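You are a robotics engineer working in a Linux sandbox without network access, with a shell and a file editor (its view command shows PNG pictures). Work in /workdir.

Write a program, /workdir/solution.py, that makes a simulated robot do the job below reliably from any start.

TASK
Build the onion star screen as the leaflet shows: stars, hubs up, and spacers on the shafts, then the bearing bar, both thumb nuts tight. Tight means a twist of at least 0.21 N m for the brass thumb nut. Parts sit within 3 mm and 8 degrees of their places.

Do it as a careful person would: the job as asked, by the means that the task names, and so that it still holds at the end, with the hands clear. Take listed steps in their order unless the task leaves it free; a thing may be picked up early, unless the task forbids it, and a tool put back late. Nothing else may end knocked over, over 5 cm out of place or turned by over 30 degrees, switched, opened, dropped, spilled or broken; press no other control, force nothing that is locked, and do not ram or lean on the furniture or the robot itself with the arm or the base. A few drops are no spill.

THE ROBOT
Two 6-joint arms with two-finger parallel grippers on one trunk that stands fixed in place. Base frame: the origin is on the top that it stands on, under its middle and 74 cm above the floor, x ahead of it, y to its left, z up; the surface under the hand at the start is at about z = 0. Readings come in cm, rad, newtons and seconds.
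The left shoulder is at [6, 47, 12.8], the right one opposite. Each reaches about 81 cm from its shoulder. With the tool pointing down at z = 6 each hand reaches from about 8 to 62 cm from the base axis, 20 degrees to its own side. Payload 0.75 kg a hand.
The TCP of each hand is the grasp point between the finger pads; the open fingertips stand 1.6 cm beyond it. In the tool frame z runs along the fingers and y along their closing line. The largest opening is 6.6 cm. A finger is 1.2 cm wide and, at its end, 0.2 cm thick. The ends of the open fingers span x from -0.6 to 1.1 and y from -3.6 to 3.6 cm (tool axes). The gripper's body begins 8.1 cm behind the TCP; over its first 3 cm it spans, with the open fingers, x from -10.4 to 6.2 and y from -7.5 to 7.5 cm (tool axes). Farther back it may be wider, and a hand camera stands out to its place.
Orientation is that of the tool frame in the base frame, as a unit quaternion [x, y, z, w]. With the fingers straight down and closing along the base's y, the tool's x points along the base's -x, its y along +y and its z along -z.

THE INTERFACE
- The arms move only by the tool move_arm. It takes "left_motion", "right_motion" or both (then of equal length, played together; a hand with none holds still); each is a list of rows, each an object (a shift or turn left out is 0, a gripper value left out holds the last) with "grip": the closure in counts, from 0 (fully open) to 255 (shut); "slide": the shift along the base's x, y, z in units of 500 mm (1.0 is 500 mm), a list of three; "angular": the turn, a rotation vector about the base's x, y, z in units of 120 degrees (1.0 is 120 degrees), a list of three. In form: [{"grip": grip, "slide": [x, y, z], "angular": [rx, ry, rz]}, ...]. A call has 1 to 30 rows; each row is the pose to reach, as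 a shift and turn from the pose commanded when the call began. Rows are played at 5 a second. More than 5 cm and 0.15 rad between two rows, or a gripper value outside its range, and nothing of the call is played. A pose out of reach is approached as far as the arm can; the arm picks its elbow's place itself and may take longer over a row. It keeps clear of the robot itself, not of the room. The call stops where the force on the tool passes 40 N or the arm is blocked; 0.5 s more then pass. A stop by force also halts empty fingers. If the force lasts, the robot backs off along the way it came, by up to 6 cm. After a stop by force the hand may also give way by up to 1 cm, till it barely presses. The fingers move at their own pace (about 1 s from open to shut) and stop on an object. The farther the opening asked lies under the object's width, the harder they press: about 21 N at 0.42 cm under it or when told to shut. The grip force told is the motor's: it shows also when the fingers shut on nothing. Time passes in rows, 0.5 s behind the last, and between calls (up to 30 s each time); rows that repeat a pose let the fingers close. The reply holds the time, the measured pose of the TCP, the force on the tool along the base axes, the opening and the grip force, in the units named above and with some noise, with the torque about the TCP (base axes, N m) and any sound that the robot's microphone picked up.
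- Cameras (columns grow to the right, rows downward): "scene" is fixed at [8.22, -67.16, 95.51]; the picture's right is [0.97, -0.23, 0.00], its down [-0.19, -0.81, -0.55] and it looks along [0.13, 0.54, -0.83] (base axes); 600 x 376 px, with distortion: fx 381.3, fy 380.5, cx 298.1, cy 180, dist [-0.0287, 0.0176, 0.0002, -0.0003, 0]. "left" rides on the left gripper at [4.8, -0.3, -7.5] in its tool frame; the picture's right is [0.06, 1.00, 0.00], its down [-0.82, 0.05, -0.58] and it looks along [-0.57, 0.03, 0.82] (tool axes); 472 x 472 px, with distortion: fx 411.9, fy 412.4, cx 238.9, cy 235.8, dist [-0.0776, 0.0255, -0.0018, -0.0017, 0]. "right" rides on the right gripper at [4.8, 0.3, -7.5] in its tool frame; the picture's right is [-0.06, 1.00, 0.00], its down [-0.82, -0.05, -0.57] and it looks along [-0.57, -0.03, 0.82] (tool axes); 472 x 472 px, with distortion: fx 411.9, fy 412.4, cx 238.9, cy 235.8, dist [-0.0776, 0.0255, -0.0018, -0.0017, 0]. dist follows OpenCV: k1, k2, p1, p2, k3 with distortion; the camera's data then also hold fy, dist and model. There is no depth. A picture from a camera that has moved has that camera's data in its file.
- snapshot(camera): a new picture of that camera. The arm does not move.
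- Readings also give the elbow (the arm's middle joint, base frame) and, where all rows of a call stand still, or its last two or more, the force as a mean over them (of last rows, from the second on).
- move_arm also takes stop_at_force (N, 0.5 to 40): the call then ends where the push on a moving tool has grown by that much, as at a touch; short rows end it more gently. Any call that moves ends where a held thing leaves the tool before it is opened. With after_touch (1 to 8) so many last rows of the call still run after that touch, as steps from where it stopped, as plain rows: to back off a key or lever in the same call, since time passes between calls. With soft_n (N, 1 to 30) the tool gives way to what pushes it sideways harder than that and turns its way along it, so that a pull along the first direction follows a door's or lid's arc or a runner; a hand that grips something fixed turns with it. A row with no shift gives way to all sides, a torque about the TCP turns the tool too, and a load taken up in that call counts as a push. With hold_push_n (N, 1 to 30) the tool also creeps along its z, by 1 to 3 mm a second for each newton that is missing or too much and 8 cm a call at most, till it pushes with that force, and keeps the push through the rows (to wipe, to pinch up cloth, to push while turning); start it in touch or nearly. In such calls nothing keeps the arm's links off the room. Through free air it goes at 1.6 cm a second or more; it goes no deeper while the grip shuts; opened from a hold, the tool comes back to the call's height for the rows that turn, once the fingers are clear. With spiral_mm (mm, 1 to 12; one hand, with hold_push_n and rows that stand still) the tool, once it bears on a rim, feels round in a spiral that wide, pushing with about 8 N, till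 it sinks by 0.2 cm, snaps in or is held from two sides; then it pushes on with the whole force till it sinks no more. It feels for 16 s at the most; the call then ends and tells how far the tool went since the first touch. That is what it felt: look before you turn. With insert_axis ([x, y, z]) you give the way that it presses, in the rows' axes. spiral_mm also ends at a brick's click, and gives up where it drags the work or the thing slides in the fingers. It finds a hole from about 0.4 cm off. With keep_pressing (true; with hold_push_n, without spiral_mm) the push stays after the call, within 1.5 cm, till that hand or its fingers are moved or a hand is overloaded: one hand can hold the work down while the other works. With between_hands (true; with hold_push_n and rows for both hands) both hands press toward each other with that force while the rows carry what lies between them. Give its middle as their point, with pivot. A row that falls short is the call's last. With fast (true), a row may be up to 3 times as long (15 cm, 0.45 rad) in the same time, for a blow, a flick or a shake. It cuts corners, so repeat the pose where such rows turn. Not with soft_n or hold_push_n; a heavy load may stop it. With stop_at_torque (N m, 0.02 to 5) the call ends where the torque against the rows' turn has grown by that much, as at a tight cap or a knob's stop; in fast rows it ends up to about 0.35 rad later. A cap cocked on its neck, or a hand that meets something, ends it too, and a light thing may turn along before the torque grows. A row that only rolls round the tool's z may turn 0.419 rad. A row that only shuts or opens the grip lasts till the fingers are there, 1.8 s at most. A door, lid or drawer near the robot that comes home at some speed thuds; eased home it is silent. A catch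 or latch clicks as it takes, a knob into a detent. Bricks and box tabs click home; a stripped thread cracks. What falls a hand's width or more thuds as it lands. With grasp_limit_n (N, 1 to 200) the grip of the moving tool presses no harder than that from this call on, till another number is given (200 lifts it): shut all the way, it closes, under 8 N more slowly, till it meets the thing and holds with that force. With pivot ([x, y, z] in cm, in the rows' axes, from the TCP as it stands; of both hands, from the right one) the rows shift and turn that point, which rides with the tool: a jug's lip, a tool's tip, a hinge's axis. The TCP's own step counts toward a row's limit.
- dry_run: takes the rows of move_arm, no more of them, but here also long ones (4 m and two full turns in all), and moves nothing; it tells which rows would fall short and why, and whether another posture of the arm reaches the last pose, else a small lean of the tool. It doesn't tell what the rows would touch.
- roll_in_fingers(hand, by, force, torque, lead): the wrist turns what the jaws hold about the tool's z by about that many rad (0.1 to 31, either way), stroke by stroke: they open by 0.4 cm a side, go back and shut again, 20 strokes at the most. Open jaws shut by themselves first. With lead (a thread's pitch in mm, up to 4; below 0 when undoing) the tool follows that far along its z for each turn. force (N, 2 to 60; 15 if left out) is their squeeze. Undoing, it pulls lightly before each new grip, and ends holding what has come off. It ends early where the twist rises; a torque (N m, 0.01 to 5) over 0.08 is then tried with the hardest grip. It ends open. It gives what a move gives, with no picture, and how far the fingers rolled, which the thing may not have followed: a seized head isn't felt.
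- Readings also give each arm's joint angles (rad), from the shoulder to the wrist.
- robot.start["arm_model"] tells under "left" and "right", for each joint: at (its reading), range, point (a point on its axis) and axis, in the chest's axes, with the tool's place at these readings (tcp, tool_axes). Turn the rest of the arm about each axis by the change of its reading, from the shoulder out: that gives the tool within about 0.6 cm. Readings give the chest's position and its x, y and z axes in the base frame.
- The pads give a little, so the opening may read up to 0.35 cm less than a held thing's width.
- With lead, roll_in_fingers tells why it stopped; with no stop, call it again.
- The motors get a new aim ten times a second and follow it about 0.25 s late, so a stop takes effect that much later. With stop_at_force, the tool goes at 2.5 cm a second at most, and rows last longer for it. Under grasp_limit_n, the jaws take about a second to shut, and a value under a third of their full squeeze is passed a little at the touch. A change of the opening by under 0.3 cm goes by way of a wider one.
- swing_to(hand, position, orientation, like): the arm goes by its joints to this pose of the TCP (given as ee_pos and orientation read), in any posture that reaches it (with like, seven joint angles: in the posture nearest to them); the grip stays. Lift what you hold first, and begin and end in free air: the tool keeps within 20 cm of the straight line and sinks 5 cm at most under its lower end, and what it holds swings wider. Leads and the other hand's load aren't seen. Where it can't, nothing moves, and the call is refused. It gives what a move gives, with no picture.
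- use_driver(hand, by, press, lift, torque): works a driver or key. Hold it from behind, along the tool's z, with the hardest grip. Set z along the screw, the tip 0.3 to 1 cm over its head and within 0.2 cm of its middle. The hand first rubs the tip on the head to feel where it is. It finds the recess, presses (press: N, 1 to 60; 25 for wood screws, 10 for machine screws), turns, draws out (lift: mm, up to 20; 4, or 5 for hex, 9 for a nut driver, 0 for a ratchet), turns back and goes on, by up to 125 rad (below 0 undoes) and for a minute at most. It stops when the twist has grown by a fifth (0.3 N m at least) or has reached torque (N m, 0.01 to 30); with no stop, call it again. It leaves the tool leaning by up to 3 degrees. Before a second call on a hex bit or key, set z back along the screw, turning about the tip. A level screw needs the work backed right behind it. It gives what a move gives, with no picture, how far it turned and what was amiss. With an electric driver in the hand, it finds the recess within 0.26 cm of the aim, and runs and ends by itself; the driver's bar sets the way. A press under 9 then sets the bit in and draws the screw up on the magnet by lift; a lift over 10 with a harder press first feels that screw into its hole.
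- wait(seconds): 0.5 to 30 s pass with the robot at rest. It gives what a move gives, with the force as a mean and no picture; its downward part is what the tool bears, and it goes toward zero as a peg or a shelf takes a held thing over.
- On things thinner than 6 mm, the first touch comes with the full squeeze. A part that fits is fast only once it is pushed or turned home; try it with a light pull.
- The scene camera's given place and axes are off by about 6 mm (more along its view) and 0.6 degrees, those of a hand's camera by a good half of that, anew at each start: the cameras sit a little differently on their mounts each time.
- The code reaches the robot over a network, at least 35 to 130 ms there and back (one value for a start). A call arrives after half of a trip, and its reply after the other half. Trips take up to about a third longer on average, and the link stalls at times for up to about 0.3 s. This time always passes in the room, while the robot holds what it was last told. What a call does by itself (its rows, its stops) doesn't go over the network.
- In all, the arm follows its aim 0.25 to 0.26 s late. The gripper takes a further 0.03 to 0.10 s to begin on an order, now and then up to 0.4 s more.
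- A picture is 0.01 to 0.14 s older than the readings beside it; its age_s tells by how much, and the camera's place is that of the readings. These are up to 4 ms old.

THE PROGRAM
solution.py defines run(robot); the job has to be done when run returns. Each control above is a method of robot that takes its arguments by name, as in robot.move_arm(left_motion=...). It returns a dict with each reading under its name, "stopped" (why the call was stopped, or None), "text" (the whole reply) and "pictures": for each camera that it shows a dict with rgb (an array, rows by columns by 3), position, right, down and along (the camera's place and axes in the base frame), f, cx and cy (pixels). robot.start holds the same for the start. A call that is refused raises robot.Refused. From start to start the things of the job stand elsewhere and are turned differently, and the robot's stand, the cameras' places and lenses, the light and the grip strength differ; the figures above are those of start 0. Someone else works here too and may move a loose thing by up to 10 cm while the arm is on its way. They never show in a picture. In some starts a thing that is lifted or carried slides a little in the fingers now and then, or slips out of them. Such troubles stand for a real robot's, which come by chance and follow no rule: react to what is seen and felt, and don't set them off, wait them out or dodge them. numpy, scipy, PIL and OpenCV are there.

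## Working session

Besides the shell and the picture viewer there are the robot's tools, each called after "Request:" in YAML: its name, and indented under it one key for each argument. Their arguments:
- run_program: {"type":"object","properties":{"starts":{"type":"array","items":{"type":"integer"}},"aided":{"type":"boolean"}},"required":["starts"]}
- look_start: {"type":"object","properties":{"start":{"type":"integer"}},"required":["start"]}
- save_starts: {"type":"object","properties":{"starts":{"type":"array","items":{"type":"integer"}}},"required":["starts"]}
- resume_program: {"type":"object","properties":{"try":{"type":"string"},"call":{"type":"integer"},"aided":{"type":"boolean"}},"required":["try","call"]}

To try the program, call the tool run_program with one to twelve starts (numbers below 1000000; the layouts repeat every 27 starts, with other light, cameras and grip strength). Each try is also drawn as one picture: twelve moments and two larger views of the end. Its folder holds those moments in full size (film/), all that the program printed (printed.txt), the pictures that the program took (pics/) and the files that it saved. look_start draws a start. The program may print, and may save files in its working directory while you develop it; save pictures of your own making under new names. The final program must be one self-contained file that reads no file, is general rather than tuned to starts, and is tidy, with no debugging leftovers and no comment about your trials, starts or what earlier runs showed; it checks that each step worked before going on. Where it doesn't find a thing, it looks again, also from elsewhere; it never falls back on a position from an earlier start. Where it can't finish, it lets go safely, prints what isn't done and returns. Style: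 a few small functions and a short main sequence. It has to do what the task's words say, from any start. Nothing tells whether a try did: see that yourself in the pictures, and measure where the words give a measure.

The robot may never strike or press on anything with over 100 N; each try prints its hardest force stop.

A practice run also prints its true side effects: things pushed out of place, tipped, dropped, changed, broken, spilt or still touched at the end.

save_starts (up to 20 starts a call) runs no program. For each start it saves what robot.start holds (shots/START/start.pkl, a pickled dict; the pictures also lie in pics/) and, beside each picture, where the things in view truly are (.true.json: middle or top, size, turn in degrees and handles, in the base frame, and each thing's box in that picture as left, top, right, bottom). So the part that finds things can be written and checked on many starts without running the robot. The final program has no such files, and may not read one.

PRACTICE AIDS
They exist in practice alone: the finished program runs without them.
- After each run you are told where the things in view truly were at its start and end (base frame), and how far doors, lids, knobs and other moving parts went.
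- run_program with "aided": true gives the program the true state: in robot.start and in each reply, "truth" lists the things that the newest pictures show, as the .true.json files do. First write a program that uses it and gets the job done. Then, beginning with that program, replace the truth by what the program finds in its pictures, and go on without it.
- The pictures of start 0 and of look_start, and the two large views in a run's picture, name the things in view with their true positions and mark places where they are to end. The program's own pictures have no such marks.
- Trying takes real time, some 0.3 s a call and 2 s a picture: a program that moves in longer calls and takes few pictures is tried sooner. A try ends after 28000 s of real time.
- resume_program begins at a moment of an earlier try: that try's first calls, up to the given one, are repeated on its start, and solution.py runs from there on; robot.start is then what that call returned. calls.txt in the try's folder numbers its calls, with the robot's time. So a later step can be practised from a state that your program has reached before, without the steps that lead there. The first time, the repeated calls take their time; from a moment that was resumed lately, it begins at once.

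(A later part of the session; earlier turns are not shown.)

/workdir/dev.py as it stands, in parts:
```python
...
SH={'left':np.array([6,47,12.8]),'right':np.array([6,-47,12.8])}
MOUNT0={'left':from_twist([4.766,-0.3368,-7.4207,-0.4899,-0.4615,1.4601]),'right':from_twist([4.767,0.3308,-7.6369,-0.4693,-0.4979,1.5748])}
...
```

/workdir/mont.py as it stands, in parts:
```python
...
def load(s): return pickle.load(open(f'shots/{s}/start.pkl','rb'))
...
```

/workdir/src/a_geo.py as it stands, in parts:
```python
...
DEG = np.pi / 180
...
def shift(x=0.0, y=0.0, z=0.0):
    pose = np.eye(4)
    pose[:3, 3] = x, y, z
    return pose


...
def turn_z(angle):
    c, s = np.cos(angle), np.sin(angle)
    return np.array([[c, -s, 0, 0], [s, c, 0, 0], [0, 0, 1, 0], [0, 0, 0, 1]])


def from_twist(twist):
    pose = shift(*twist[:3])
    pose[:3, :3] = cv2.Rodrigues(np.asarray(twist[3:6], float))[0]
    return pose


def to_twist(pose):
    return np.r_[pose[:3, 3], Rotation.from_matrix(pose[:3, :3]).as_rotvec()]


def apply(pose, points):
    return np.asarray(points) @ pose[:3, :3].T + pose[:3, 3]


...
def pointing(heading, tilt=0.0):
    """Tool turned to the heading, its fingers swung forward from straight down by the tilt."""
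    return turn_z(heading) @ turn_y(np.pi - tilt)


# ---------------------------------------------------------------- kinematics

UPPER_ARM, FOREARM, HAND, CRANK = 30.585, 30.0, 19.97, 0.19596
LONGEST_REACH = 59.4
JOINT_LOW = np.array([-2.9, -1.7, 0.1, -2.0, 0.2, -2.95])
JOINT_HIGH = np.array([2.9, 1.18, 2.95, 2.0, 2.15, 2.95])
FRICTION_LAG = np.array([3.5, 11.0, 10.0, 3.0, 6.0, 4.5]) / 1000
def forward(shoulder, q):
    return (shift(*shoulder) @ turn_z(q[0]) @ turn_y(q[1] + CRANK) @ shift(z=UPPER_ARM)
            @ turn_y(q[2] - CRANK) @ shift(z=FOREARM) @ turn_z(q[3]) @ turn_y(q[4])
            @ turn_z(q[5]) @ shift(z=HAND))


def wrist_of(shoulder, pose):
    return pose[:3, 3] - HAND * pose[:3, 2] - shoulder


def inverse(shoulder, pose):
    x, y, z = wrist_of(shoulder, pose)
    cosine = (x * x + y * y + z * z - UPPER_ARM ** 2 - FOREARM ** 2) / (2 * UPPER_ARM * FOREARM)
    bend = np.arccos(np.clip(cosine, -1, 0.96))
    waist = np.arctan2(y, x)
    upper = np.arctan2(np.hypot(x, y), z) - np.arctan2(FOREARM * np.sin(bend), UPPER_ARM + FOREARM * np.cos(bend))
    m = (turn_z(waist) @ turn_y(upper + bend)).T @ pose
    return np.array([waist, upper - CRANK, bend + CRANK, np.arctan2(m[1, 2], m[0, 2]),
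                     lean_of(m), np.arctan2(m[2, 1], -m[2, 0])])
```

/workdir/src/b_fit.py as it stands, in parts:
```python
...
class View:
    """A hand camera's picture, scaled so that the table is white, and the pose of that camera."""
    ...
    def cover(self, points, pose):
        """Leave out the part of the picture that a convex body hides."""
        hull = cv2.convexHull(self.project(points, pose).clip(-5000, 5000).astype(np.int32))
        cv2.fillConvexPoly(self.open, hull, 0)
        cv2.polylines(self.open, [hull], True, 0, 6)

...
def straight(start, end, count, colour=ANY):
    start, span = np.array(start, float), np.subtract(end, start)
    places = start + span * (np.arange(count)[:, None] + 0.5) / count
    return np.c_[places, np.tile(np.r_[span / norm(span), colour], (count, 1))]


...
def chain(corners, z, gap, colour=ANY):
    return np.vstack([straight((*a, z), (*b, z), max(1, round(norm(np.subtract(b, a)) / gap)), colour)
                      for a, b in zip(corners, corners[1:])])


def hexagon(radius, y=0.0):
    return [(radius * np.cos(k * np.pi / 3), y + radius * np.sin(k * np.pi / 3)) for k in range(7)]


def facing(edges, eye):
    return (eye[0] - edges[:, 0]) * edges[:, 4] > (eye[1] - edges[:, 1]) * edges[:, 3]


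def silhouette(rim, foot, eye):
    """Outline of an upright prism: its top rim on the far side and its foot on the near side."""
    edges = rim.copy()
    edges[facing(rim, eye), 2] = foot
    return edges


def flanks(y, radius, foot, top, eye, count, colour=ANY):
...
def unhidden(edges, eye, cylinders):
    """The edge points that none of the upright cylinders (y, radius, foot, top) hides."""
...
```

View /workdir/view/a.png

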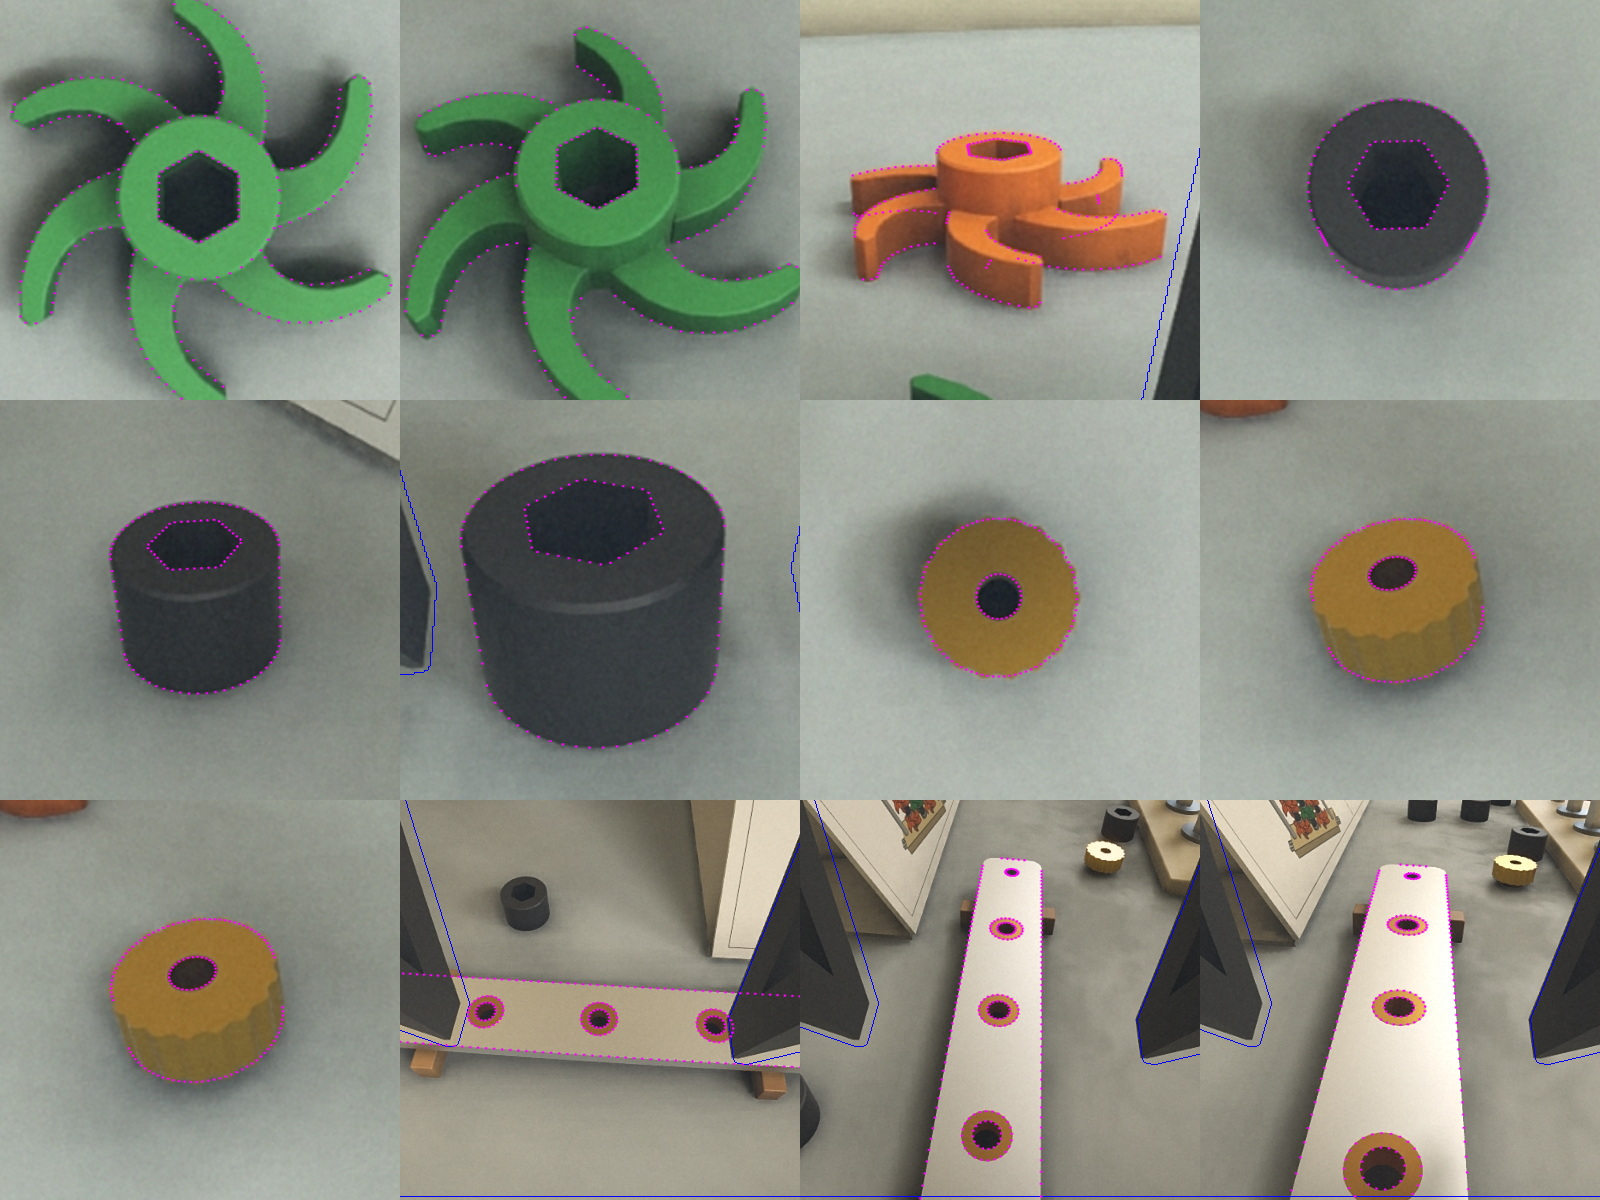

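```bash
cd /workdir && export OMP_NUM_THREADS=1 && cat > src/c_shapes.py <<'E'


# ---------------------------------------------------------------- the kit
# Each thing has its origin under its middle. Hexagons have a corner on x; frame and bar run along y.

SHAFTS, POSTS = (-5.9, 0.0, 5.9), (-11.8, 11.8)
COLLAR_TOP, HEX_TOP, POST_TOP, SHAFT_TOP, STUD_TOP = 1.81, 12.27, 12.97, 14.2, 14.97
HUB_HEIGHT, BAR_HEIGHT, NUT_HEIGHT, REST_HEIGHT = 2.2, 0.8, 1.6, 1.4
BASE_CORNERS = np.array([(1, -1), (1, 1), (-1, 1), (-1, -1), (1, -1)]) * [4.43, 13.44]
BASE_RIM = chain(BASE_CORNERS, 1.35, 0.5, YELLOW)
UPRIGHTS = ([(y, 0.66, 1.9, HEX_TOP) for y in SHAFTS] + [(y, 0.42, HEX_TOP, 14.0) for y in SHAFTS]
            + [(y, 0.74, 1.4, 12.9) for y in POSTS] + [(y, 0.34, POST_TOP, 14.9) for y in POSTS])
STAR_ARM = np.array([(0.98, -1.24), (1.8, -1.35), (2.57, -1.22), (3.28, -0.81), (3.8, -0.24), (4.1, 0.36),
                     (3.77, 0.57), (3.29, -0.04), (2.75, -0.4), (2.13, -0.51), (1.57, -0.3)])
STAR_ARMS = [STAR_ARM @ turn_z(k * np.pi / 3)[:2, :2] for k in range(6)]
STAR_RIM = np.vstack([chain(corners, 1.11, 0.3) for corners in STAR_ARMS])
BORE = chain(hexagon(0.845), HUB_HEIGHT, 0.12, -BRIGHT)
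BAR_RIM = np.vstack([chain(np.array(side) * k, BAR_HEIGHT, 0.5, BRIGHT) for k in (1, -1)
                     for side in ([(2.0, -12.5), (2.0, 12.5)], [(1, 13.5), (-1, 13.5)])])
BAR_HOLES = np.vstack([arc(y, BAR_HEIGHT, 0.925, 24, ORANGE) for y in SHAFTS]
                      + [arc(y, BAR_HEIGHT, 0.525, 16, -BRIGHT) for y in SHAFTS]
                      + [arc(y, BAR_HEIGHT, 0.43, 12, -BRIGHT) for y in POSTS])
FINGER = np.array([(-0.15, 0, 1.65), (0.9, 0, 1.65), (0.9, 0.2, 1.65), (2.05, 2.85, -4.5),
                   (-2.3, 0.6, -4.5), (-4, 1, -9), (-2, 5, -6)])


def base_shape(eye):
    collars = [silhouette(arc(y, COLLAR_TOP, 1.685, 28, -YELLOW), 1.35, eye) for y in SHAFTS]
    return unhidden(np.vstack([silhouette(BASE_RIM, 0.0, eye)] + collars), eye, UPRIGHTS)


def frame_shape(eye):
    edges = [flanks(y, 0.48, 13.0, 13.9, eye, 4) for y in SHAFTS]
    edges += [straight((*corner, 2.2), (*corner, 12.1), 12) for y in SHAFTS for corner in hexagon(0.81, y)[:6]]
    edges += [chain(hexagon(0.81, y), HEX_TOP, 0.3) for y in SHAFTS]
    for y in POSTS:
        edges += [flanks(y, 0.79, 2.0, 12.8, eye, 20), flanks(y, 0.39, 13.4, 14.8, eye, 5), arc(y, POST_TOP, 0.79, 14)]
    return np.vstack([base_shape(eye), unhidden(np.vstack(edges), eye, UPRIGHTS)])


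def star_shape(colour, eye):
    arms = unhidden(silhouette(STAR_RIM, 0.1, eye), eye, [(0, 1.5, 0, HUB_HEIGHT)])
    arms[:, 6:] = colour
    hub = arc(0, 2.15, 1.48, 40)
    return np.vstack([arms, hub[~facing(hub, eye)], BORE])


def spacer_shape(eye):
    return np.vstack([silhouette(arc(0, 2.13, 1.49, 60, -BRIGHT), 0.06, eye),
                      flanks(0, 1.49, 0.2, 2.0, eye, 6, -BRIGHT), BORE])


def nut_shape(eye):
    return np.vstack([silhouette(arc(0, NUT_HEIGHT, 1.44, 70, YELLOW), 0.48, eye),
                      arc(0, NUT_HEIGHT, 0.41, 24, -BRIGHT)])


def bar_shape(eye):
    return np.vstack([BAR_RIM, BAR_HOLES])


def fingers_shape(width, eye):
    lines = np.array([[(-1.587, 0.401, -2.5), (-0.192, 0.007, 1.4)], [(0.0, -0.007, 1.652), (0.6, -0.007, 1.652)],
                      [(0.942, 0.337, 1.3), (1.404, 1.364, -1.0)]]) + [0, width / 2, 0]
    return np.vstack([straight(*line * [1, side, 1], count, side * -BRIGHT)
                      for side in (1, -1) for line, count in zip(lines, (20, 6, 14))])
E
cat > sel.py <<'E'
from dev import *
SIGHT=np.array([-.45,0,.893])
def aim(eye,target,heading):
    P=pointing(heading);d=np.subtract(target,eye);d=d/norm(d);s=P[:3,:3]@SIGHT;a=np.cross(s,d)
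    return shift(*eye)@from_twist(np.r_[0,0,0,a/norm(a)*np.arccos(s@d)])@P@shift(-4.8,0,7.5)
sh=SH['right'];M=MOUNT0['right'];Q0=np.array([1,.6,1,0,1.4,0])
def cam(q,x): return forward(sh,q+x[:6]+x[6:12]*(q-Q0))@M@from_twist(x[12:18])
def J(q,p,frame):
    C0=cam(q,np.zeros(21));T=shift(*p)
    return np.array([to_twist(inv(T)@inv(shift(*e[18:20])@T@turn_z(e[20])@inv(T) if frame else np.eye(4))@cam(q,e)@inv(C0)@T)/1e-5 for e in np.eye(21)*1e-5]).T
F=np.array([31,-1,0.]);rng=np.random.default_rng(0);C=[]
for ex in range(10,45,6):
 for ey in range(-38,5,6):
  for ez in(26,32,40):
   for h in range(-30,160,30):
    P=aim((ex,ey,ez),F+[0,-3,3],h*DEG);q=inverse(sh,P);d=norm(np.subtract((ex,ey,ez),F))
    if norm(wrist_of(sh,P))<58 and (q>JOINT_LOW+.15).all() and (q<JOINT_HIGH-.15).all() and d<46 and P[2,3]>21 and 15<P[0,3]<41 and abs(q[3])<1.0:
        j=J(q,F+[0,0,7],1)/(np.array([.03,.03,.04,.0015,.0015,.001])[:,None]*d/36);C.append(((ex,ey,ez,h),j.T@j,q))
print(len(C))
H0=np.diag(1/np.r_[[.05]*6,[.004]*6,.05,.05,.1,[.003]*3,5,5,.1]**2)
Ji=[J(inverse(sh,shift(*F+[0,y,17])@pointing(h*DEG,t*DEG)),F+[0,y,15],1)*np.array([1,1,.5,5,5,5])[:,None] for y in(-12,-6,0) for h in(30,90) for t in(10,25)]
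Jt=[J(inverse(sh,shift(x,y,3)@pointing(np.arctan2(y+47,x-6),.35)),(x,y,1),0)*np.array([.1,.1,.3,3,3,1])[:,None] for x,y in((25,-45),(50,-45),(15,-25),(55,-20),(12,-5))]
Ji,Jt=np.vstack(Ji),np.vstack(Jt);W=Ji.T@Ji/12+Jt.T@Jt/5
for n in(6,8,10):
    S=list(rng.integers(len(C),size=n))
    for it in range(4):
        for k in range(n):
            H=H0+sum(C[i][1] for j,i in enumerate(S) if j!=k);S[k]=int(np.argmin([np.trace(np.linalg.solve(H+c[1],W)) for c in C]))
    V=inv(H0+sum(C[i][1] for i in S));print(n,np.sqrt(np.diag(Ji@V@Ji.T).reshape(-1,6).mean(0)),np.sqrt(np.diag(Jt@V@Jt.T).reshape(-1,6).mean(0)))
    for i in S: print('  ',C[i][0],C[i][2])
E
python sel.py
```

```text
236
6 [0.315 0.026 0.012 0.004 0.004 0.003] [0.099 0.126 0.012 0.003 0.003 0.041]
   (40, -14, 32, -30) [0.53  0.6   0.903 0.863 1.924 1.175]
   (34, -14, 32, 150) [ 1.037  0.164  1.354 -0.217  1.422 -1.463]
   (16, -32, 26, 150) [ 1.647 -0.703  2.479 -0.921  1.119 -0.185]
   (22, -2, 32, 150) [ 1.466  0.563  0.917 -0.753  1.86  -1.254]
   (16, -32, 26, 0) [ 0.503 -0.618  2.333  0.696  1.178 -0.065]
   (16, -2, 32, -30) [ 1.251  0.264  1.171 -0.009  1.547  1.694]
8 [0.314 0.022 0.01  0.004 0.004 0.003] [0.099 0.126 0.011 0.003 0.003 0.041]
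   (28, -32, 26, 120) [ 0.689 -0.448  2.154  0.19   0.949 -1.256]
   (40, -14, 32, -30) [0.53  0.6   0.903 0.863 1.924 1.175]
   (22, -2, 32, -30) [1.085 0.381 1.022 0.171 1.651 1.589]
   (16, -32, 26, 150) [ 1.647 -0.703  2.479 -0.921  1.119 -0.185]
   (22, -8, 32, -30) [0.988 0.132 1.413 0.292 1.394 1.369]
   (22, -2, 32, 150) [ 1.466  0.563  0.917 -0.753  1.86  -1.254]
   (34, -8, 32, 150) [ 1.124  0.425  0.988 -0.316  1.69  -1.507]
   (28, -38, 26, 0) [ 0.084 -0.115  2.01   0.809  1.663 -0.494]
10 [0.314 0.02  0.009 0.004 0.003 0.003] [0.099 0.126 0.01  0.002 0.003 0.041]
   (22, -2, 32, 150) [ 1.466  0.563  0.917 -0.753  1.86  -1.254]
   (16, -32, 26, 150) [ 1.647 -0.703  2.479 -0.921  1.119 -0.185]
   (34, -8, 32, 150) [ 1.124  0.425  0.988 -0.316  1.69  -1.507]
   (28, -8, 32, 0) [0.888 0.497 0.888 0.372 1.885 0.918]
   (28, -32, 26, 120) [ 0.689 -0.448  2.154  0.19   0.949 -1.256]
   (40, -14, 32, -30) [0.53  0.6   0.903 0.863 1.924 1.175]
   (22, -8, 32, -30) [0.988 0.132 1.413 0.292 1.394 1.369]
   (34, -38, 26, 0) [ 0.087  0.135  1.753  0.806  1.821 -0.439]
   (22, -8, 32, -30) [0.988 0.132 1.413 0.292 1.394 1.369]
   (16, -32, 26, 150) [ 1.647 -0.703  2.479 -0.921  1.119 -0.185]
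```

```bash
cd /workdir && export OMP_NUM_THREADS=1 && sed -i 's/@T@turn_z(e\[20\])@inv(T)/@shift(*F)@turn_z(e[20])@shift(*-F)/; s/and abs(q\[3\])<1.0:/and abs(q[3])<1.0 and 30.6*np.sin(q[1]+CRANK)*np.sin(q[0])>-1 and P[0,3]<38:/; s/for n in(6,8,10)/for n in(7,8)/' sel.py && python sel.py
```

```text
174
7 [0.024 0.025 0.012 0.004 0.004 0.003] [0.099 0.126 0.013 0.003 0.003 0.041]
   (34, -14, 32, 0) [0.675 0.509 0.941 0.6   1.937 0.663]
   (28, -38, 26, 0) [ 0.084 -0.115  2.01   0.809  1.663 -0.494]
   (34, -32, 26, 120) [ 0.501 -0.239  1.958  0.378  1.129 -1.556]
   (16, -14, 32, -30) [ 1.063 -0.203  1.804  0.241  1.123  1.3  ]
   (16, -20, 32, 150) [ 1.615 -0.203  1.93  -0.817  1.39  -0.541]
   (22, -2, 32, -30) [1.085 0.381 1.022 0.171 1.651 1.589]
   (22, -2, 32, 150) [ 1.466  0.563  0.917 -0.753  1.86  -1.254]
8 [0.022 0.024 0.011 0.004 0.004 0.003] [0.099 0.126 0.012 0.003 0.003 0.041]
   (16, -20, 32, 150) [ 1.615 -0.203  1.93  -0.817  1.39  -0.541]
   (22, -2, 32, 150) [ 1.466  0.563  0.917 -0.753  1.86  -1.254]
   (16, -14, 32, -30) [ 1.063 -0.203  1.804  0.241  1.123  1.3  ]
   (34, -8, 32, -30) [0.723 0.526 0.927 0.626 1.807 1.327]
   (28, -38, 26, 0) [ 0.084 -0.115  2.01   0.809  1.663 -0.494]
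   (34, -32, 26, 120) [ 0.501 -0.239  1.958  0.378  1.129 -1.556]
   (28, -8, 32, 0) [0.888 0.497 0.888 0.372 1.885 0.918]
   (34, -14, 32, 150) [ 1.037  0.164  1.354 -0.217  1.422 -1.463]
```

```bash
cd /workdir && export OMP_NUM_THREADS=1 && python - <<'E'
s=open('src/a_geo.py').read()
s=s.replace("LONGEST_REACH = 59.4\n","").replace("-1.7, 0.1, -2.0","-1.7, 0.55, -2.0").replace("-1, 0.96))","-1, 1))")
s=s.replace('''

# ---------------------------------------------------------------- kinematics''','''

def aiming(eye, target, heading):
    """Tool pose that has the hand camera at the eye, seeing the target between the fingertips."""
    upright = pointing(heading)
    swing = Rotation.align_vectors(np.subtract(target, eye), apply(upright, [-0.45, 0, 0.89]))[0]
    return from_twist(np.r_[eye, swing.as_rotvec()]) @ upright @ shift(-4.8, 0, 7.5)


# ---------------------------------------------------------------- kinematics''')
open('src/a_geo.py','w').write(s)
E
cat > src/d_arm.py <<'E'


# ---------------------------------------------------------------- one arm

WIDE_OPEN = 6.6


def camera_pose(picture):
    axes = Rotation.from_matrix(np.c_[picture["right"], picture["down"], picture["along"]])
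    return from_twist(np.r_[picture["position"], axes.as_rotvec()])


class Arm:
    """Moves an arm in true poses. Its errors are six joint offsets, six joint gains and the camera mount's twist."""

    def __init__(self, robot, side):
        self.robot, self.side = robot, side
        self.shoulder = np.add(robot.start["arm_model"][side]["point"][1], robot.start["chest position"]).round(1)
        self.sign = np.sign(self.shoulder[1])
        self.posture = np.array([-self.sign, 0.6, 1.0, 0.0, 1.4, 0.0])
        self.errors = np.zeros(18)
        self.white = None
        self.way = np.zeros(6)
        self.note(robot.start)
        self.given_mount = inv(self.reading) @ camera_pose(robot.start["pictures"][side])
        self.rebase()

    def note(self, reply):
        turn = Rotation.from_quat(reply[self.side + "_orientation"])
        self.reading = from_twist(np.r_[reply[self.side + "_ee_pos"], turn.as_rotvec()])
        self.width = reply[self.side + "_width"]
        self.force = np.array(reply[self.side + "_contact_force"])
        self.reply = reply
        return reply

    def offsets(self, q):
        return self.errors[:6] + self.errors[6:12] * (q - self.posture)

    def joints(self, reading=None):
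        q = inverse(self.shoulder, self.reading if reading is None else reading)
        return q + self.offsets(q)

    def pose(self, reading=None):
        return forward(self.shoulder, self.joints(reading))

    def mount(self):
        return self.given_mount @ from_twist(self.errors[12:])

    def rebase(self):
        """Count further moves from where the arm has got to."""
        self.goal = self.joints()

    def command(self):
        """The pose to ask for: each joint leads its goal by as much as friction will hold it back."""
        return forward(self.shoulder, self.goal - self.offsets(self.goal) + FRICTION_LAG * self.way)

    def play(self, path, opening=None, **options):
        """Run through a list of joint angles. False if the arm was stopped."""
        for first in range(0, len(path), 30):
            rows, start = [], self.command()
            for q in path[first:first + 30]:
                self.way = np.clip(self.way + (q - self.goal) / 0.0005, -1, 1)
                self.goal = q
                pose = self.command()
                rows.append({"slide": list((pose - start)[:3, 3] / 50),
                             "angular": list(to_twist(pose @ inv(start))[3:] / (120 * DEG))})
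                if opening is not None:
                    rows[-1]["grip"] = round(255 * (1 - opening / WIDE_OPEN))
            if self.note(self.robot.move_arm(**{self.side + "_motion": rows}, **options))["stopped"]:
                print('STOP', self.side, self.reply['stopped'], self.pose()[:3, 3].round(2), self.force)  # DEBUG
                self.way = np.zeros(6)
                self.rebase()
                return False
        return True

    def steps(self, corners, stride):
        """Joint angles from the present goal through the corners, in rows that move the tool by a stride at most."""
        path = [self.goal]
        for end in corners:
            for count in itertools.count(1):
                leg = np.linspace(path[-1], end, count + 1)
                poses = [forward(self.shoulder, q) for q in leg]
                moves = np.array([to_twist(inv(a) @ b) for a, b in zip(poses, poses[1:])])
                if norm(moves[:, :3], axis=1).max() < stride and norm(moves[:, 3:], axis=1).max() < 0.09:
                    path += list(leg[1:])
                    break
        return path[1:] + path[-1:]

    def line(self, pose, stride=3.0):
        start, end = forward(self.shoulder, self.goal), inverse(self.shoulder, pose)
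        corners = []
        for share in np.linspace(0, 1, int(norm((pose - start)[:3, 3]) / (0.95 * stride)) + 2)[1:]:
            between = forward(self.shoulder, self.goal + share * (end - self.goal))
            between[:3, 3] = (start + share * (pose - start))[:3, 3]
            corners.append(inverse(self.shoulder, between))
        return self.steps(corners, stride)

    def move(self, pose, stride=3.0, **options):
        return self.play(self.line(pose, stride), **options)

    def view(self, picture, reading, width):
        if self.white is None:
            self.white = np.median(picture["rgb"][:150].reshape(-1, 3), 0)
        reading = reading.copy()
        reading[:3, :3] = (camera_pose(picture) @ inv(self.given_mount))[:3, :3]
        view = View(picture, self.pose(reading) @ self.mount(), self.white)
        view.reading, view.width = reading, width
        for side in (1, -1):
            view.cover((FINGER + [0, width / 2, 0]) * [1, side, 1], self.pose(reading))
        return view

    def look(self):
        picture = self.robot.snapshot(camera=self.side)["pictures"][self.side]
        LOG.append(dict(side=self.side, picture=picture, reading=self.reading, width=self.width, errors=self.errors.copy(), white=self.white, given=self.given_mount, tag=sys._getframe(1).f_code.co_name, note=NOTE[0]))  # DEBUG
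        return self.view(picture, self.reading, self.width)
import sys, pickle  # DEBUG
LOG, NOTE = [], ['']  # DEBUG
E
cat > src/x_exp3.py <<'E'
CAL=[(26,12,34,60),(22,2,32,150),(16,20,32,150),(34,32,26,120),(28,38,26,0),(34,10,32,-30),(16,14,32,-30),(24,18,25,60)]
SUR=[((20,14,36),(13,8),80),((20,28,36),(15,26),60),((30,30,38),(33,28),40),((36,18,34),(48,10),40),((42,34,34),(56,28),20),((44,46,34),(54,47),0),((30,46,38),(29,47),0),((32,16,32),(58,12),10)]
def run(robot):
    L,R=arms=Arm(robot,'left'),Arm(robot,'right')
    park=lambda A:shift(28,40*A.sign,26)@pointing(0)
    for A in arms: A.move(park(A))
    for A in arms:
        s=A.sign
        NOTE[0]='cal'
        for x,y,z,h in CAL:
            A.rebase();A.move(aiming((x,s*y,z),(31,s*2,3),-s*h*DEG));A.look()
        NOTE[0]='sur'
        for (x,y,z),(tx,ty),h in SUR:
            A.rebase();A.move(aiming((x,s*y,z),(tx,s*ty,0 if tx!=58 else 16),-s*h*DEG));A.look()
        A.move(park(A))
    pickle.dump((robot.start,LOG),open('log.pkl','wb'))
E
cat src/[a-d]_*.py src/x_exp3.py > solution.py; python - <<'E'
from dev import *
exec(open('src/x_exp3.py').read())
for x,y,z,h in CAL: P=aiming((x,-y,z),(31,-2,3),h*DEG);print(P[:3,3],inverse(SH['right'],P))
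for (x,y,z),(tx,ty),h in SUR: P=aiming((x,-y,z),(tx,-ty,0 if tx!=58 else 16),h*DEG);print(P[:3,3],inverse(SH['right'],P))
class R: pass
for k in range(5):
    R.start=pickle.load(open(f'shots/{k}/start.pkl','rb'));print([to_twist(Arm(R,s).given_mount) for s in SH])
E
```

```text
[27.766 -8.578 25.971] [ 1.047  0.421  0.878  0.019  1.965 -0.003]
[23.898 -1.522 23.313] [ 1.465  0.547  0.933 -0.735  1.812 -1.204]
[ 18.872 -15.149  25.107] [ 1.613 -0.217  1.936 -0.816  1.355 -0.512]
[ 32.953 -24.509  21.302] [ 0.489 -0.244  1.965  0.413  1.119 -1.574]
[ 29.479 -30.463  21.495] [ 0.08  -0.113  2.012  0.827  1.67  -0.515]
[33.91  -8.045 23.313] [0.679 0.447 1.083 0.702 1.708 1.176]
[ 20.595 -11.334  24.854] [ 1.051 -0.211  1.824  0.291  1.08   1.243]
[ 26.566 -12.345  18.618] [ 0.998  0.026  1.694  0.079  1.226 -0.1  ]
[ 18.454 -11.687  27.541] [ 1.179  0.333  1.007  0.119  2.172 -0.268]
[ 19.204 -26.719  27.224] [ 0.941 -0.072  1.591  0.075  2.122 -0.154]
[ 31.383 -28.962  29.265] [ 0.637  0.102  1.274 -0.036  2.139 -0.07 ]
[ 39.514 -15.549  26.194] [ 0.768  0.468  0.791 -0.035  1.954  0.077]
[ 46.1   -32.292  26.283] [ 0.342  0.293  1.062  0.02   1.834 -0.012]
[ 47.362 -46.252  25.758] [ 0.027  0.342  1.016 -0.021  1.966  0.034]
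[ 30.666 -46.239  29.124] [ 0.034 -0.052  1.502 -0.005  2.187  0.045]
[ 39.94  -14.763  28.165] [ 0.919  0.099  1.37  -0.398  1.28   0.792]
[array([ 4.817, -0.384, -7.416, -0.491, -0.461,  1.459]), array([ 4.81 ,  0.312, -7.627, -0.47 , -0.498,  1.574])]
[array([ 4.884, -0.285, -7.403, -0.491, -0.46 ,  1.46 ]), array([ 4.736,  0.324, -7.664, -0.469, -0.498,  1.574])]
[array([ 4.798, -0.35 , -7.436, -0.49 , -0.462,  1.46 ]), array([ 4.815,  0.312, -7.646, -0.467, -0.497,  1.576])]
[array([ 4.833, -0.219, -7.454, -0.491, -0.461,  1.459]), array([ 4.709,  0.287, -7.655, -0.467, -0.498,  1.576])]
[array([ 4.818, -0.336, -7.385, -0.492, -0.46 ,  1.461]), array([ 4.79 ,  0.337, -7.646, -0.47 , -0.498,  1.575])]
```

Request:
run_program:
  starts: [0,1,2,4,5,12,24,26]

```text
start 0: the program ran to its end; ended at 118 s after 68 calls; force stops 0; side effects: none; picture: runs/008_start0/film.png
truly, at the start (base frame, cm): cleaning star middle [13.8, 24.6, 1.1], turned 81.0 degrees; hex spacer middle [38.9, -20.4, 1.1], turned 113.0 degrees; cleaning star middle [9.7, -13.1, 1.1], turned 162.0 degrees; hex spacer middle [23.1, -5.9, 1.1], turned 88.0 degrees; cleaning star middle [30.4, 19.3, 1.1], turned -176.0 degrees; hex spacer middle [42.6, -12.5, 1.1], turned -20.0 degrees; cleaning star middle [47.2, -47.1, 1.1], turned -90.0 degrees; hex spacer middle [48.2, -11.1, 1.1], turned -115.0 degrees; cleaning star middle [14.0, 4.1, 1.1], turned 159.0 degrees; hex spacer middle [57.5, 27.0, 1.1], turned -88.0 degrees; cleaning star middle [35.0, -45.3, 1.1], turned -33.0 degrees; hex spacer middle [47.2, -29.2, 1.1], turned 58.0 degrees; cleaning star middle [27.0, -28.5, 1.1], turned 58.0 degrees; hex spacer middle [39.3, -1.6, 1.1], turned -29.0 degrees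; cleaning star middle [32.9, 34.0, 1.1], turned 151.0 degrees; bearing bar middle [48.8, 21.7, 1.8], turned -90.0 degrees
truly, at the end (base frame, cm): cleaning star middle [13.8, 24.6, 1.1], turned 81.0 degrees; hex spacer middle [38.9, -20.4, 1.1], turned 113.0 degrees; cleaning star middle [9.7, -13.1, 1.1], turned 162.0 degrees; hex spacer middle [23.1, -5.9, 1.1], turned 88.0 degrees; cleaning star middle [30.4, 19.3, 1.1], turned -176.0 degrees; hex spacer middle [42.6, -12.5, 1.1], turned -20.0 degrees; cleaning star middle [47.2, -47.1, 1.1], turned -90.0 degrees; hex spacer middle [48.2, -11.1, 1.1], turned -115.0 degrees; cleaning star middle [14.0, 4.1, 1.1], turned 159.0 degrees; hex spacer middle [57.5, 27.0, 1.1], turned -88.0 degrees; cleaning star middle [35.0, -45.3, 1.1], turned -33.0 degrees; hex spacer middle [47.2, -29.2, 1.1], turned 58.0 degrees; cleaning star middle [27.0, -28.5, 1.1], turned 58.0 degrees; hex spacer middle [39.3, -1.6, 1.1], turned -29.0 degrees; cleaning star middle [32.9, 34.0, 1.1], turned 151.0 degrees; bearing bar middle [48.8, 21.7, 1.8], turned -90.0 degrees

start 1: the program ran to its end; ended at 113 s after 68 calls; force stops 0; side effects: none; picture: runs/008_start1/film.png
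truly, at the start (base frame, cm): cleaning star middle [20.0, 41.5, 1.1], turned -28.0 degrees; hex spacer middle [23.1, -3.3, 1.1], turned 95.0 degrees; cleaning star middle [54.7, -31.7, 1.1], turned 148.0 degrees; hex spacer middle [40.2, -3.2, 1.1], turned 166.0 degrees; cleaning star middle [38.5, 24.5, 1.1], turned 46.0 degrees; hex spacer middle [16.5, -9.1, 1.1], turned 78.0 degrees; cleaning star middle [33.9, -35.6, 1.1], turned 119.0 degrees; hex spacer middle [40.9, 6.0, 1.1], turned 24.0 degrees; cleaning star middle [18.4, 19.9, 1.1], turned -140.0 degrees; hex spacer middle [28.9, 19.2, 1.1], turned 79.0 degrees; cleaning star middle [8.3, -20.5, 1.1], turned 147.0 degrees; hex spacer middle [42.5, 13.4, 1.1], turned -97.0 degrees; cleaning star middle [37.3, -17.9, 1.1], turned -104.0 degrees; hex spacer middle [47.7, -16.2, 1.1], turned -137.0 degrees; cleaning star middle [34.3, 38.6, 1.1], turned -7.0 degrees; bearing bar middle [49.2, 28.8, 1.8], turned -92.0 degrees
truly, at the end (base frame, cm): cleaning star middle [20.0, 41.5, 1.1], turned -28.0 degrees; hex spacer middle [23.1, -3.3, 1.1], turned 95.0 degrees; cleaning star middle [54.7, -31.7, 1.1], turned 148.0 degrees; hex spacer middle [40.2, -3.2, 1.1], turned 166.0 degrees; cleaning star middle [38.5, 24.5, 1.1], turned 46.0 degrees; hex spacer middle [16.5, -9.1, 1.1], turned 78.0 degrees; cleaning star middle [33.9, -35.6, 1.1], turned 119.0 degrees; hex spacer middle [40.9, 6.0, 1.1], turned 24.0 degrees; cleaning star middle [18.4, 19.9, 1.1], turned -140.0 degrees; hex spacer middle [28.9, 19.2, 1.1], turned 79.0 degrees; cleaning star middle [8.3, -20.5, 1.1], turned 147.0 degrees; hex spacer middle [42.5, 13.4, 1.1], turned -97.0 degrees; cleaning star middle [37.3, -17.9, 1.1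], turned -104.0 degrees; cleaning star middle [34.3, 38.6, 1.1], turned -7.0 degrees; bearing bar middle [49.2, 28.8, 1.8], turned -92.0 degrees; brass thumb nut middle [23.6, 1.7, 0.8], turned 169.0 degrees

start 2: the program ran to its end; ended at 114 s after 68 calls; force stops 0; side effects: none; picture: runs/008_start2/film.png
truly, at the start (base frame, cm): cleaning star middle [10.3, 22.2, 1.1], turned 172.0 degrees; hex spacer middle [17.2, -7.8, 1.1], turned 108.0 degrees; cleaning star middle [27.5, -25.9, 1.1], turned -34.0 degrees; hex spacer middle [22.7, 17.2, 1.1], turned 103.0 degrees; cleaning star middle [34.8, 14.6, 1.1], turned -12.0 degrees; hex spacer middle [43.5, 1.2, 1.1], turned 58.0 degrees; cleaning star middle [38.5, -44.1, 1.1], turned -92.0 degrees; hex spacer middle [18.2, -22.7, 1.1], turned 21.0 degrees; cleaning star middle [20.7, 7.2, 1.1], turned -40.0 degrees; hex spacer middle [41.5, -16.1, 1.1], turned -125.0 degrees; cleaning star middle [11.6, -34.3, 1.1], turned -151.0 degrees; hex spacer middle [23.6, -10.9, 1.1], turned -158.0 degrees; cleaning star middle [45.1, -27.5, 1.1], turned -52.0 degrees; hex spacer middle [50.7, 0.3, 1.1], turned 104.0 degrees; cleaning star middle [29.6, 26.1, 1.1], turned 3.0 degrees; bearing bar middle [48.6, 19.7, 1.8], turned -93.0 degrees
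truly, at the end (base frame, cm): cleaning star middle [10.3, 22.2, 1.1], turned 172.0 degrees; hex spacer middle [17.2, -7.8, 1.1], turned 108.0 degrees; cleaning star middle [27.5, -25.9, 1.1], turned -34.0 degrees; hex spacer middle [22.7, 17.2, 1.1], turned 103.0 degrees; cleaning star middle [34.8, 14.6, 1.1], turned -12.0 degrees; hex spacer middle [43.5, 1.2, 1.1], turned 58.0 degrees; cleaning star middle [38.5, -44.1, 1.1], turned -92.0 degrees; hex spacer middle [18.2, -22.7, 1.1], turned 21.0 degrees; cleaning star middle [20.7, 7.2, 1.1], turned -40.0 degrees; hex spacer middle [41.5, -16.1, 1.1], turned -125.0 degrees; cleaning star middle [11.6, -34.3, 1.1], turned -151.0 degrees; hex spacer middle [23.6, -10.9, 1.1], turned -158.0 degrees; cleaning star middle [45.1, -27.5, 1.1], turned -52.0 degrees; hex spacer middle [50.7, 0.3, 1.1], turned 104.0 degrees; cleaning star middle [29.6, 26.1, 1.1], turned 3.0 degrees; bearing bar middle [48.6, 19.7, 1.8], turned -93.0 degrees

start 4: the program ran to its end; ended at 114 s after 68 calls; force stops 0; side effects: none; picture: runs/008_start4/film.png
truly, at the start (base frame, cm): cleaning star middle [9.2, 20.2, 1.1], turned 6.0 degrees; hex spacer middle [28.7, 19.5, 1.1], turned 143.0 degrees; cleaning star middle [27.4, -16.8, 1.1], turned -8.0 degrees; hex spacer middle [35.8, -11.8, 1.1], turned -162.0 degrees; cleaning star middle [38.2, 20.9, 1.1], turned -42.0 degrees; hex spacer middle [26.4, -3.8, 1.1], turned -61.0 degrees; cleaning star middle [42.1, -35.5, 1.1], turned 39.0 degrees; hex spacer middle [37.8, -25.1, 1.1], turned -93.0 degrees; cleaning star middle [22.1, 10.0, 1.1], turned -81.0 degrees; hex spacer middle [49.0, 2.0, 1.1], turned -108.0 degrees; cleaning star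 middle [21.5, -34.1, 1.1], turned -59.0 degrees; hex spacer middle [38.1, -18.9, 1.1], turned -116.0 degrees; cleaning star middle [60.6, -29.2, 1.1], turned 128.0 degrees; hex spacer middle [47.4, -14.9, 1.1], turned 80.0 degrees; cleaning star middle [38.6, 45.8, 1.1], turned -164.0 degrees; bearing bar middle [49.5, 29.5, 1.8], turned -90.0 degrees
truly, at the end (base frame, cm): cleaning star middle [9.2, 20.2, 1.1], turned 6.0 degrees; hex spacer middle [28.7, 19.5, 1.1], turned 143.0 degrees; cleaning star middle [27.4, -16.8, 1.1], turned -8.0 degrees; hex spacer middle [35.8, -11.8, 1.1], turned -162.0 degrees; cleaning star middle [38.2, 20.9, 1.1], turned -42.0 degrees; hex spacer middle [26.4, -3.8, 1.1], turned -61.0 degrees; cleaning star middle [42.1, -35.5, 1.1], turned 39.0 degrees; hex spacer middle [37.8, -25.1, 1.1], turned -93.0 degrees; cleaning star middle [22.1, 10.0, 1.1], turned -81.0 degrees; hex spacer middle [49.0, 2.0, 1.1], turned -108.0 degrees; cleaning star middle [21.5, -34.1, 1.1], turned -59.0 degrees; hex spacer middle [38.1, -18.9, 1.1], turned -116.0 degrees; cleaning star middle [60.6, -29.2, 1.1], turned 128.0 degrees; hex spacer middle [47.4, -14.9, 1.1], turned 80.0 degrees; cleaning star middle [38.6, 45.8, 1.1], turned -164.0 degrees; bearing bar middle [49.5, 29.5, 1.8], turned -90.0 degrees

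start 5: the program ran to its end; ended at 120 s after 68 calls; force stops 0; side effects: none; picture: runs/008_start5/film.png
truly, at the start (base frame, cm): cleaning star middle [23.7, 36.9, 1.1], turned 174.0 degrees; hex spacer middle [39.2, -3.4, 1.1], turned 90.0 degrees; cleaning star middle [13.3, -5.2, 1.1], turned 161.0 degrees; hex spacer middle [49.5, 8.5, 1.1], turned -29.0 degrees; cleaning star middle [41.8, 26.0, 1.1], turned -76.0 degrees; hex spacer middle [47.3, -9.4, 1.1], turned 150.0 degrees; cleaning star middle [39.1, -39.0, 1.1], turned 147.0 degrees; hex spacer middle [18.4, -16.2, 1.1], turned 44.0 degrees; cleaning star middle [19.8, 20.3, 1.1], turned -75.0 degrees; hex spacer middle [41.7, 13.2, 1.1], turned 48.0 degrees; cleaning star middle [10.1, -30.2, 1.1], turned -109.0 degrees; hex spacer middle [20.1, 5.5, 1.1], turned 151.0 degrees; cleaning star middle [36.7, -24.2, 1.1], turned 98.0 degrees; hex spacer middle [20.2, -24.8, 1.1], turned -27.0 degrees; cleaning star middle [36.3, 42.9, 1.1], turned -35.0 degrees; bearing bar middle [54.8, 30.9, 1.8], turned -85.0 degrees
truly, at the end (base frame, cm): cleaning star middle [23.7, 36.9, 1.1], turned 174.0 degrees; hex spacer middle [39.2, -3.4, 1.1], turned 90.0 degrees; cleaning star middle [13.3, -5.2, 1.1], turned 161.0 degrees; hex spacer middle [49.5, 8.5, 1.1], turned -29.0 degrees; cleaning star middle [41.8, 26.0, 1.1], turned -76.0 degrees; hex spacer middle [47.3, -9.4, 1.1], turned 150.0 degrees; cleaning star middle [39.1, -39.0, 1.1], turned 147.0 degrees; hex spacer middle [18.4, -16.2, 1.1], turned 44.0 degrees; cleaning star middle [19.8, 20.3, 1.1], turned -75.0 degrees; hex spacer middle [41.7, 13.2, 1.1], turned 48.0 degrees; cleaning star middle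 [10.1, -30.2, 1.1], turned -109.0 degrees; hex spacer middle [20.1, 5.5, 1.1], turned 151.0 degrees; cleaning star middle [36.7, -24.2, 1.1], turned 98.0 degrees; cleaning star middle [36.3, 42.9, 1.1], turned -35.0 degrees; bearing bar middle [54.8, 30.9, 1.8], turned -85.0 degrees; brass thumb nut middle [26.7, -16.8, 0.8], turned -141.0 degrees

start 12: the program ran to its end; ended at 111 s after 68 calls; force stops 0; side effects: none; picture: runs/008_start12/film.png
truly, at the start (base frame, cm): cleaning star middle [20.1, 41.7, 1.1], turned 108.0 degrees; hex spacer middle [13.4, 20.6, 1.1], turned -120.0 degrees; hex spacer middle [43.6, 10.7, 1.1], turned -105.0 degrees; cleaning star middle [37.1, 22.5, 1.1], turned -61.0 degrees; hex spacer middle [19.0, 5.6, 1.1], turned 134.0 degrees; cleaning star middle [34.8, -39.0, 1.1], turned 147.0 degrees; hex spacer middle [24.8, 1.3, 1.1], turned -147.0 degrees; cleaning star middle [22.2, 27.2, 1.1], turned 83.0 degrees; cleaning star middle [8.0, -30.4, 1.1], turned -152.0 degrees; hex spacer middle [50.5, 4.7, 1.1], turned -4.0 degrees; hex spacer middle [38.5, 1.0, 1.1], turned -100.0 degrees; cleaning star middle [39.3, 42.2, 1.1], turned 44.0 degrees; bearing bar middle [49.5, 29.5, 1.8], turned -90.0 degrees; brass thumb nut middle [63.0, -25.7, 0.8], turned 73.0 degrees; wooden rest middle [49.5, 29.5, 0.7], turned -90.0 degrees
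truly, at the end (base frame, cm): cleaning star middle [20.1, 41.7, 1.1], turned 108.0 degrees; hex spacer middle [13.4, 20.6, 1.1], turned -120.0 degrees; hex spacer middle [43.6, 10.7, 1.1], turned -105.0 degrees; cleaning star middle [37.1, 22.5, 1.1], turned -61.0 degrees; hex spacer middle [19.0, 5.6, 1.1], turned 134.0 degrees; cleaning star middle [34.8, -39.0, 1.1], turned 147.0 degrees; hex spacer middle [24.8, 1.3, 1.1], turned -147.0 degrees; cleaning star middle [22.2, 27.2, 1.1], turned 83.0 degrees; cleaning star middle [8.0, -30.4, 1.1], turned -152.0 degrees; hex spacer middle [50.5, 4.7, 1.1], turned -4.0 degrees; cleaning star middle [40.4, -8.6, 1.1], turned -129.0 degrees; hex spacer middle [38.5, 1.0, 1.1], turned -100.0 degrees; cleaning star middle [39.3, 42.2, 1.1], turned 44.0 degrees; bearing bar middle [49.5, 29.5, 1.8], turned -90.0 degrees; brass thumb nut middle [40.9, -20.2, 0.8], turned -127.0 degrees; brass thumb nut middle [63.0, -25.7, 0.8], turned 73.0 degrees

start 24: the program ran to its end; ended at 115 s after 68 calls; force stops 0; side effects: none; picture: runs/008_start24/film.png
truly, at the start (base frame, cm): cleaning star middle [15.9, 29.0, 1.1], turned 140.0 degrees; hex spacer middle [25.7, 2.8, 1.1], turned 21.0 degrees; cleaning star middle [20.6, -27.7, 1.1], turned 108.0 degrees; hex spacer middle [41.9, 7.9, 1.1], turned 58.0 degrees; cleaning star middle [34.4, 21.5, 1.1], turned -76.0 degrees; hex spacer middle [49.1, -17.4, 1.1], turned 107.0 degrees; cleaning star middle [40.8, -48.2, 1.1], turned -20.0 degrees; cleaning star middle [11.8, -1.2, 1.1], turned -173.0 degrees; hex spacer middle [24.5, -14.0, 1.1], turned 126.0 degrees; cleaning star middle [29.0, -40.8, 1.1], turned -112.0 degrees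; hex spacer middle [64.8, 20.7, 1.1], turned 11.0 degrees; cleaning star middle [37.2, -22.8, 1.1], turned -82.0 degrees; hex spacer middle [49.5, -23.2, 1.1], turned 153.0 degrees; cleaning star middle [38.9, 36.0, 1.1], turned 111.0 degrees; bearing bar middle [49.1, 21.0, 1.8], turned -89.0 degrees; brass thumb nut middle [16.6, -19.1, 0.8], turned -137.0 degrees
truly, at the end (base frame, cm): cleaning star middle [15.9, 29.0, 1.1], turned 140.0 degrees; hex spacer middle [25.7, 2.8, 1.1], turned 21.0 degrees; cleaning star middle [20.6, -27.7, 1.1], turned 108.0 degrees; hex spacer middle [41.9, 7.9, 1.1], turned 58.0 degrees; cleaning star middle [34.4, 21.5, 1.1], turned -76.0 degrees; hex spacer middle [49.1, -17.4, 1.1], turned 107.0 degrees; cleaning star middle [40.8, -48.2, 1.1], turned -20.0 degrees; hex spacer middle [57.1, -35.0, 1.1], turned -45.0 degrees; cleaning star middle [11.8, -1.2, 1.1], turned -173.0 degrees; hex spacer middle [24.5, -14.0, 1.1], turned 126.0 degrees; cleaning star middle [29.0, -40.8, 1.1], turned -112.0 degrees; hex spacer middle [64.8, 20.7, 1.1], turned 11.0 degrees; cleaning star middle [37.2, -22.8, 1.1], turned -82.0 degrees; hex spacer middle [49.5, -23.2, 1.1], turned 153.0 degrees; cleaning star middle [38.9, 36.0, 1.1], turned 111.0 degrees; bearing bar middle [49.1, 21.0, 1.8], turned -89.0 degrees

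start 26: the program ran to its end; ended at 118 s after 68 calls; force stops 0; side effects: none; picture: runs/008_start26/film.png
truly, at the start (base frame, cm): cleaning star middle [14.1, 33.2, 1.1], turned -167.0 degrees; cleaning star middle [20.6, -31.2, 1.1], turned -123.0 degrees; cleaning star middle [36.3, 21.8, 1.1], turned 168.0 degrees; hex spacer middle [40.6, 3.1, 1.1], turned -127.0 degrees; cleaning star middle [43.0, -44.7, 1.1], turned -61.0 degrees; hex spacer middle [54.7, -33.2, 1.1], turned 2.0 degrees; cleaning star middle [7.7, 13.6, 1.1], turned -29.0 degrees; hex spacer middle [39.5, -6.2, 1.1], turned 23.0 degrees; cleaning star middle [26.9, -46.2, 1.1], turned -115.0 degrees; cleaning star middle [43.5, -24.9, 1.1], turned 176.0 degrees; hex spacer middle [40.9, -14.6, 1.1], turned 158.0 degrees; cleaning star middle [29.1, 37.8, 1.1], turned -19.0 degrees; bearing bar middle [48.8, 19.7, 1.8], turned -93.0 degrees; brass thumb nut middle [31.2, -25.0, 0.8], turned -119.0 degrees; brass thumb nut middle [42.7, -32.6, 0.8], turned -80.0 degrees; wooden rest middle [48.8, 19.7, 0.7], turned -93.0 degrees
truly, at the end (base frame, cm): cleaning star middle [14.1, 33.2, 1.1], turned -167.0 degrees; cleaning star middle [20.6, -31.2, 1.1], turned -123.0 degrees; cleaning star middle [36.3, 21.8, 1.1], turned 168.0 degrees; cleaning star middle [43.0, -44.7, 1.1], turned -61.0 degrees; hex spacer middle [54.7, -33.2, 1.1], turned 2.0 degrees; cleaning star middle [7.7, 13.6, 1.1], turned -29.0 degrees; cleaning star middle [26.9, -46.2, 1.1], turned -115.0 degrees; cleaning star middle [43.5, -24.9, 1.1], turned 176.0 degrees; cleaning star middle [29.1, 37.8, 1.1], turned -19.0 degrees; bearing bar middle [48.8, 19.7, 1.8], turned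 -93.0 degrees; brass thumb nut middle [31.2, -25.0, 0.8], turned -119.0 degrees; brass thumb nut middle [42.7, -32.6, 0.8], turned -80.0 degrees; wooden rest middle [48.8, 19.7, 0.7], turned -93.0 degrees
```

```bash
cd /workdir; ls runs
```

```text
003_start0
004_start0
005_start0
006_start0
007_start0
008_start0
008_start1
008_start12
008_start2
008_start24
008_start26
008_start4
008_start5
```

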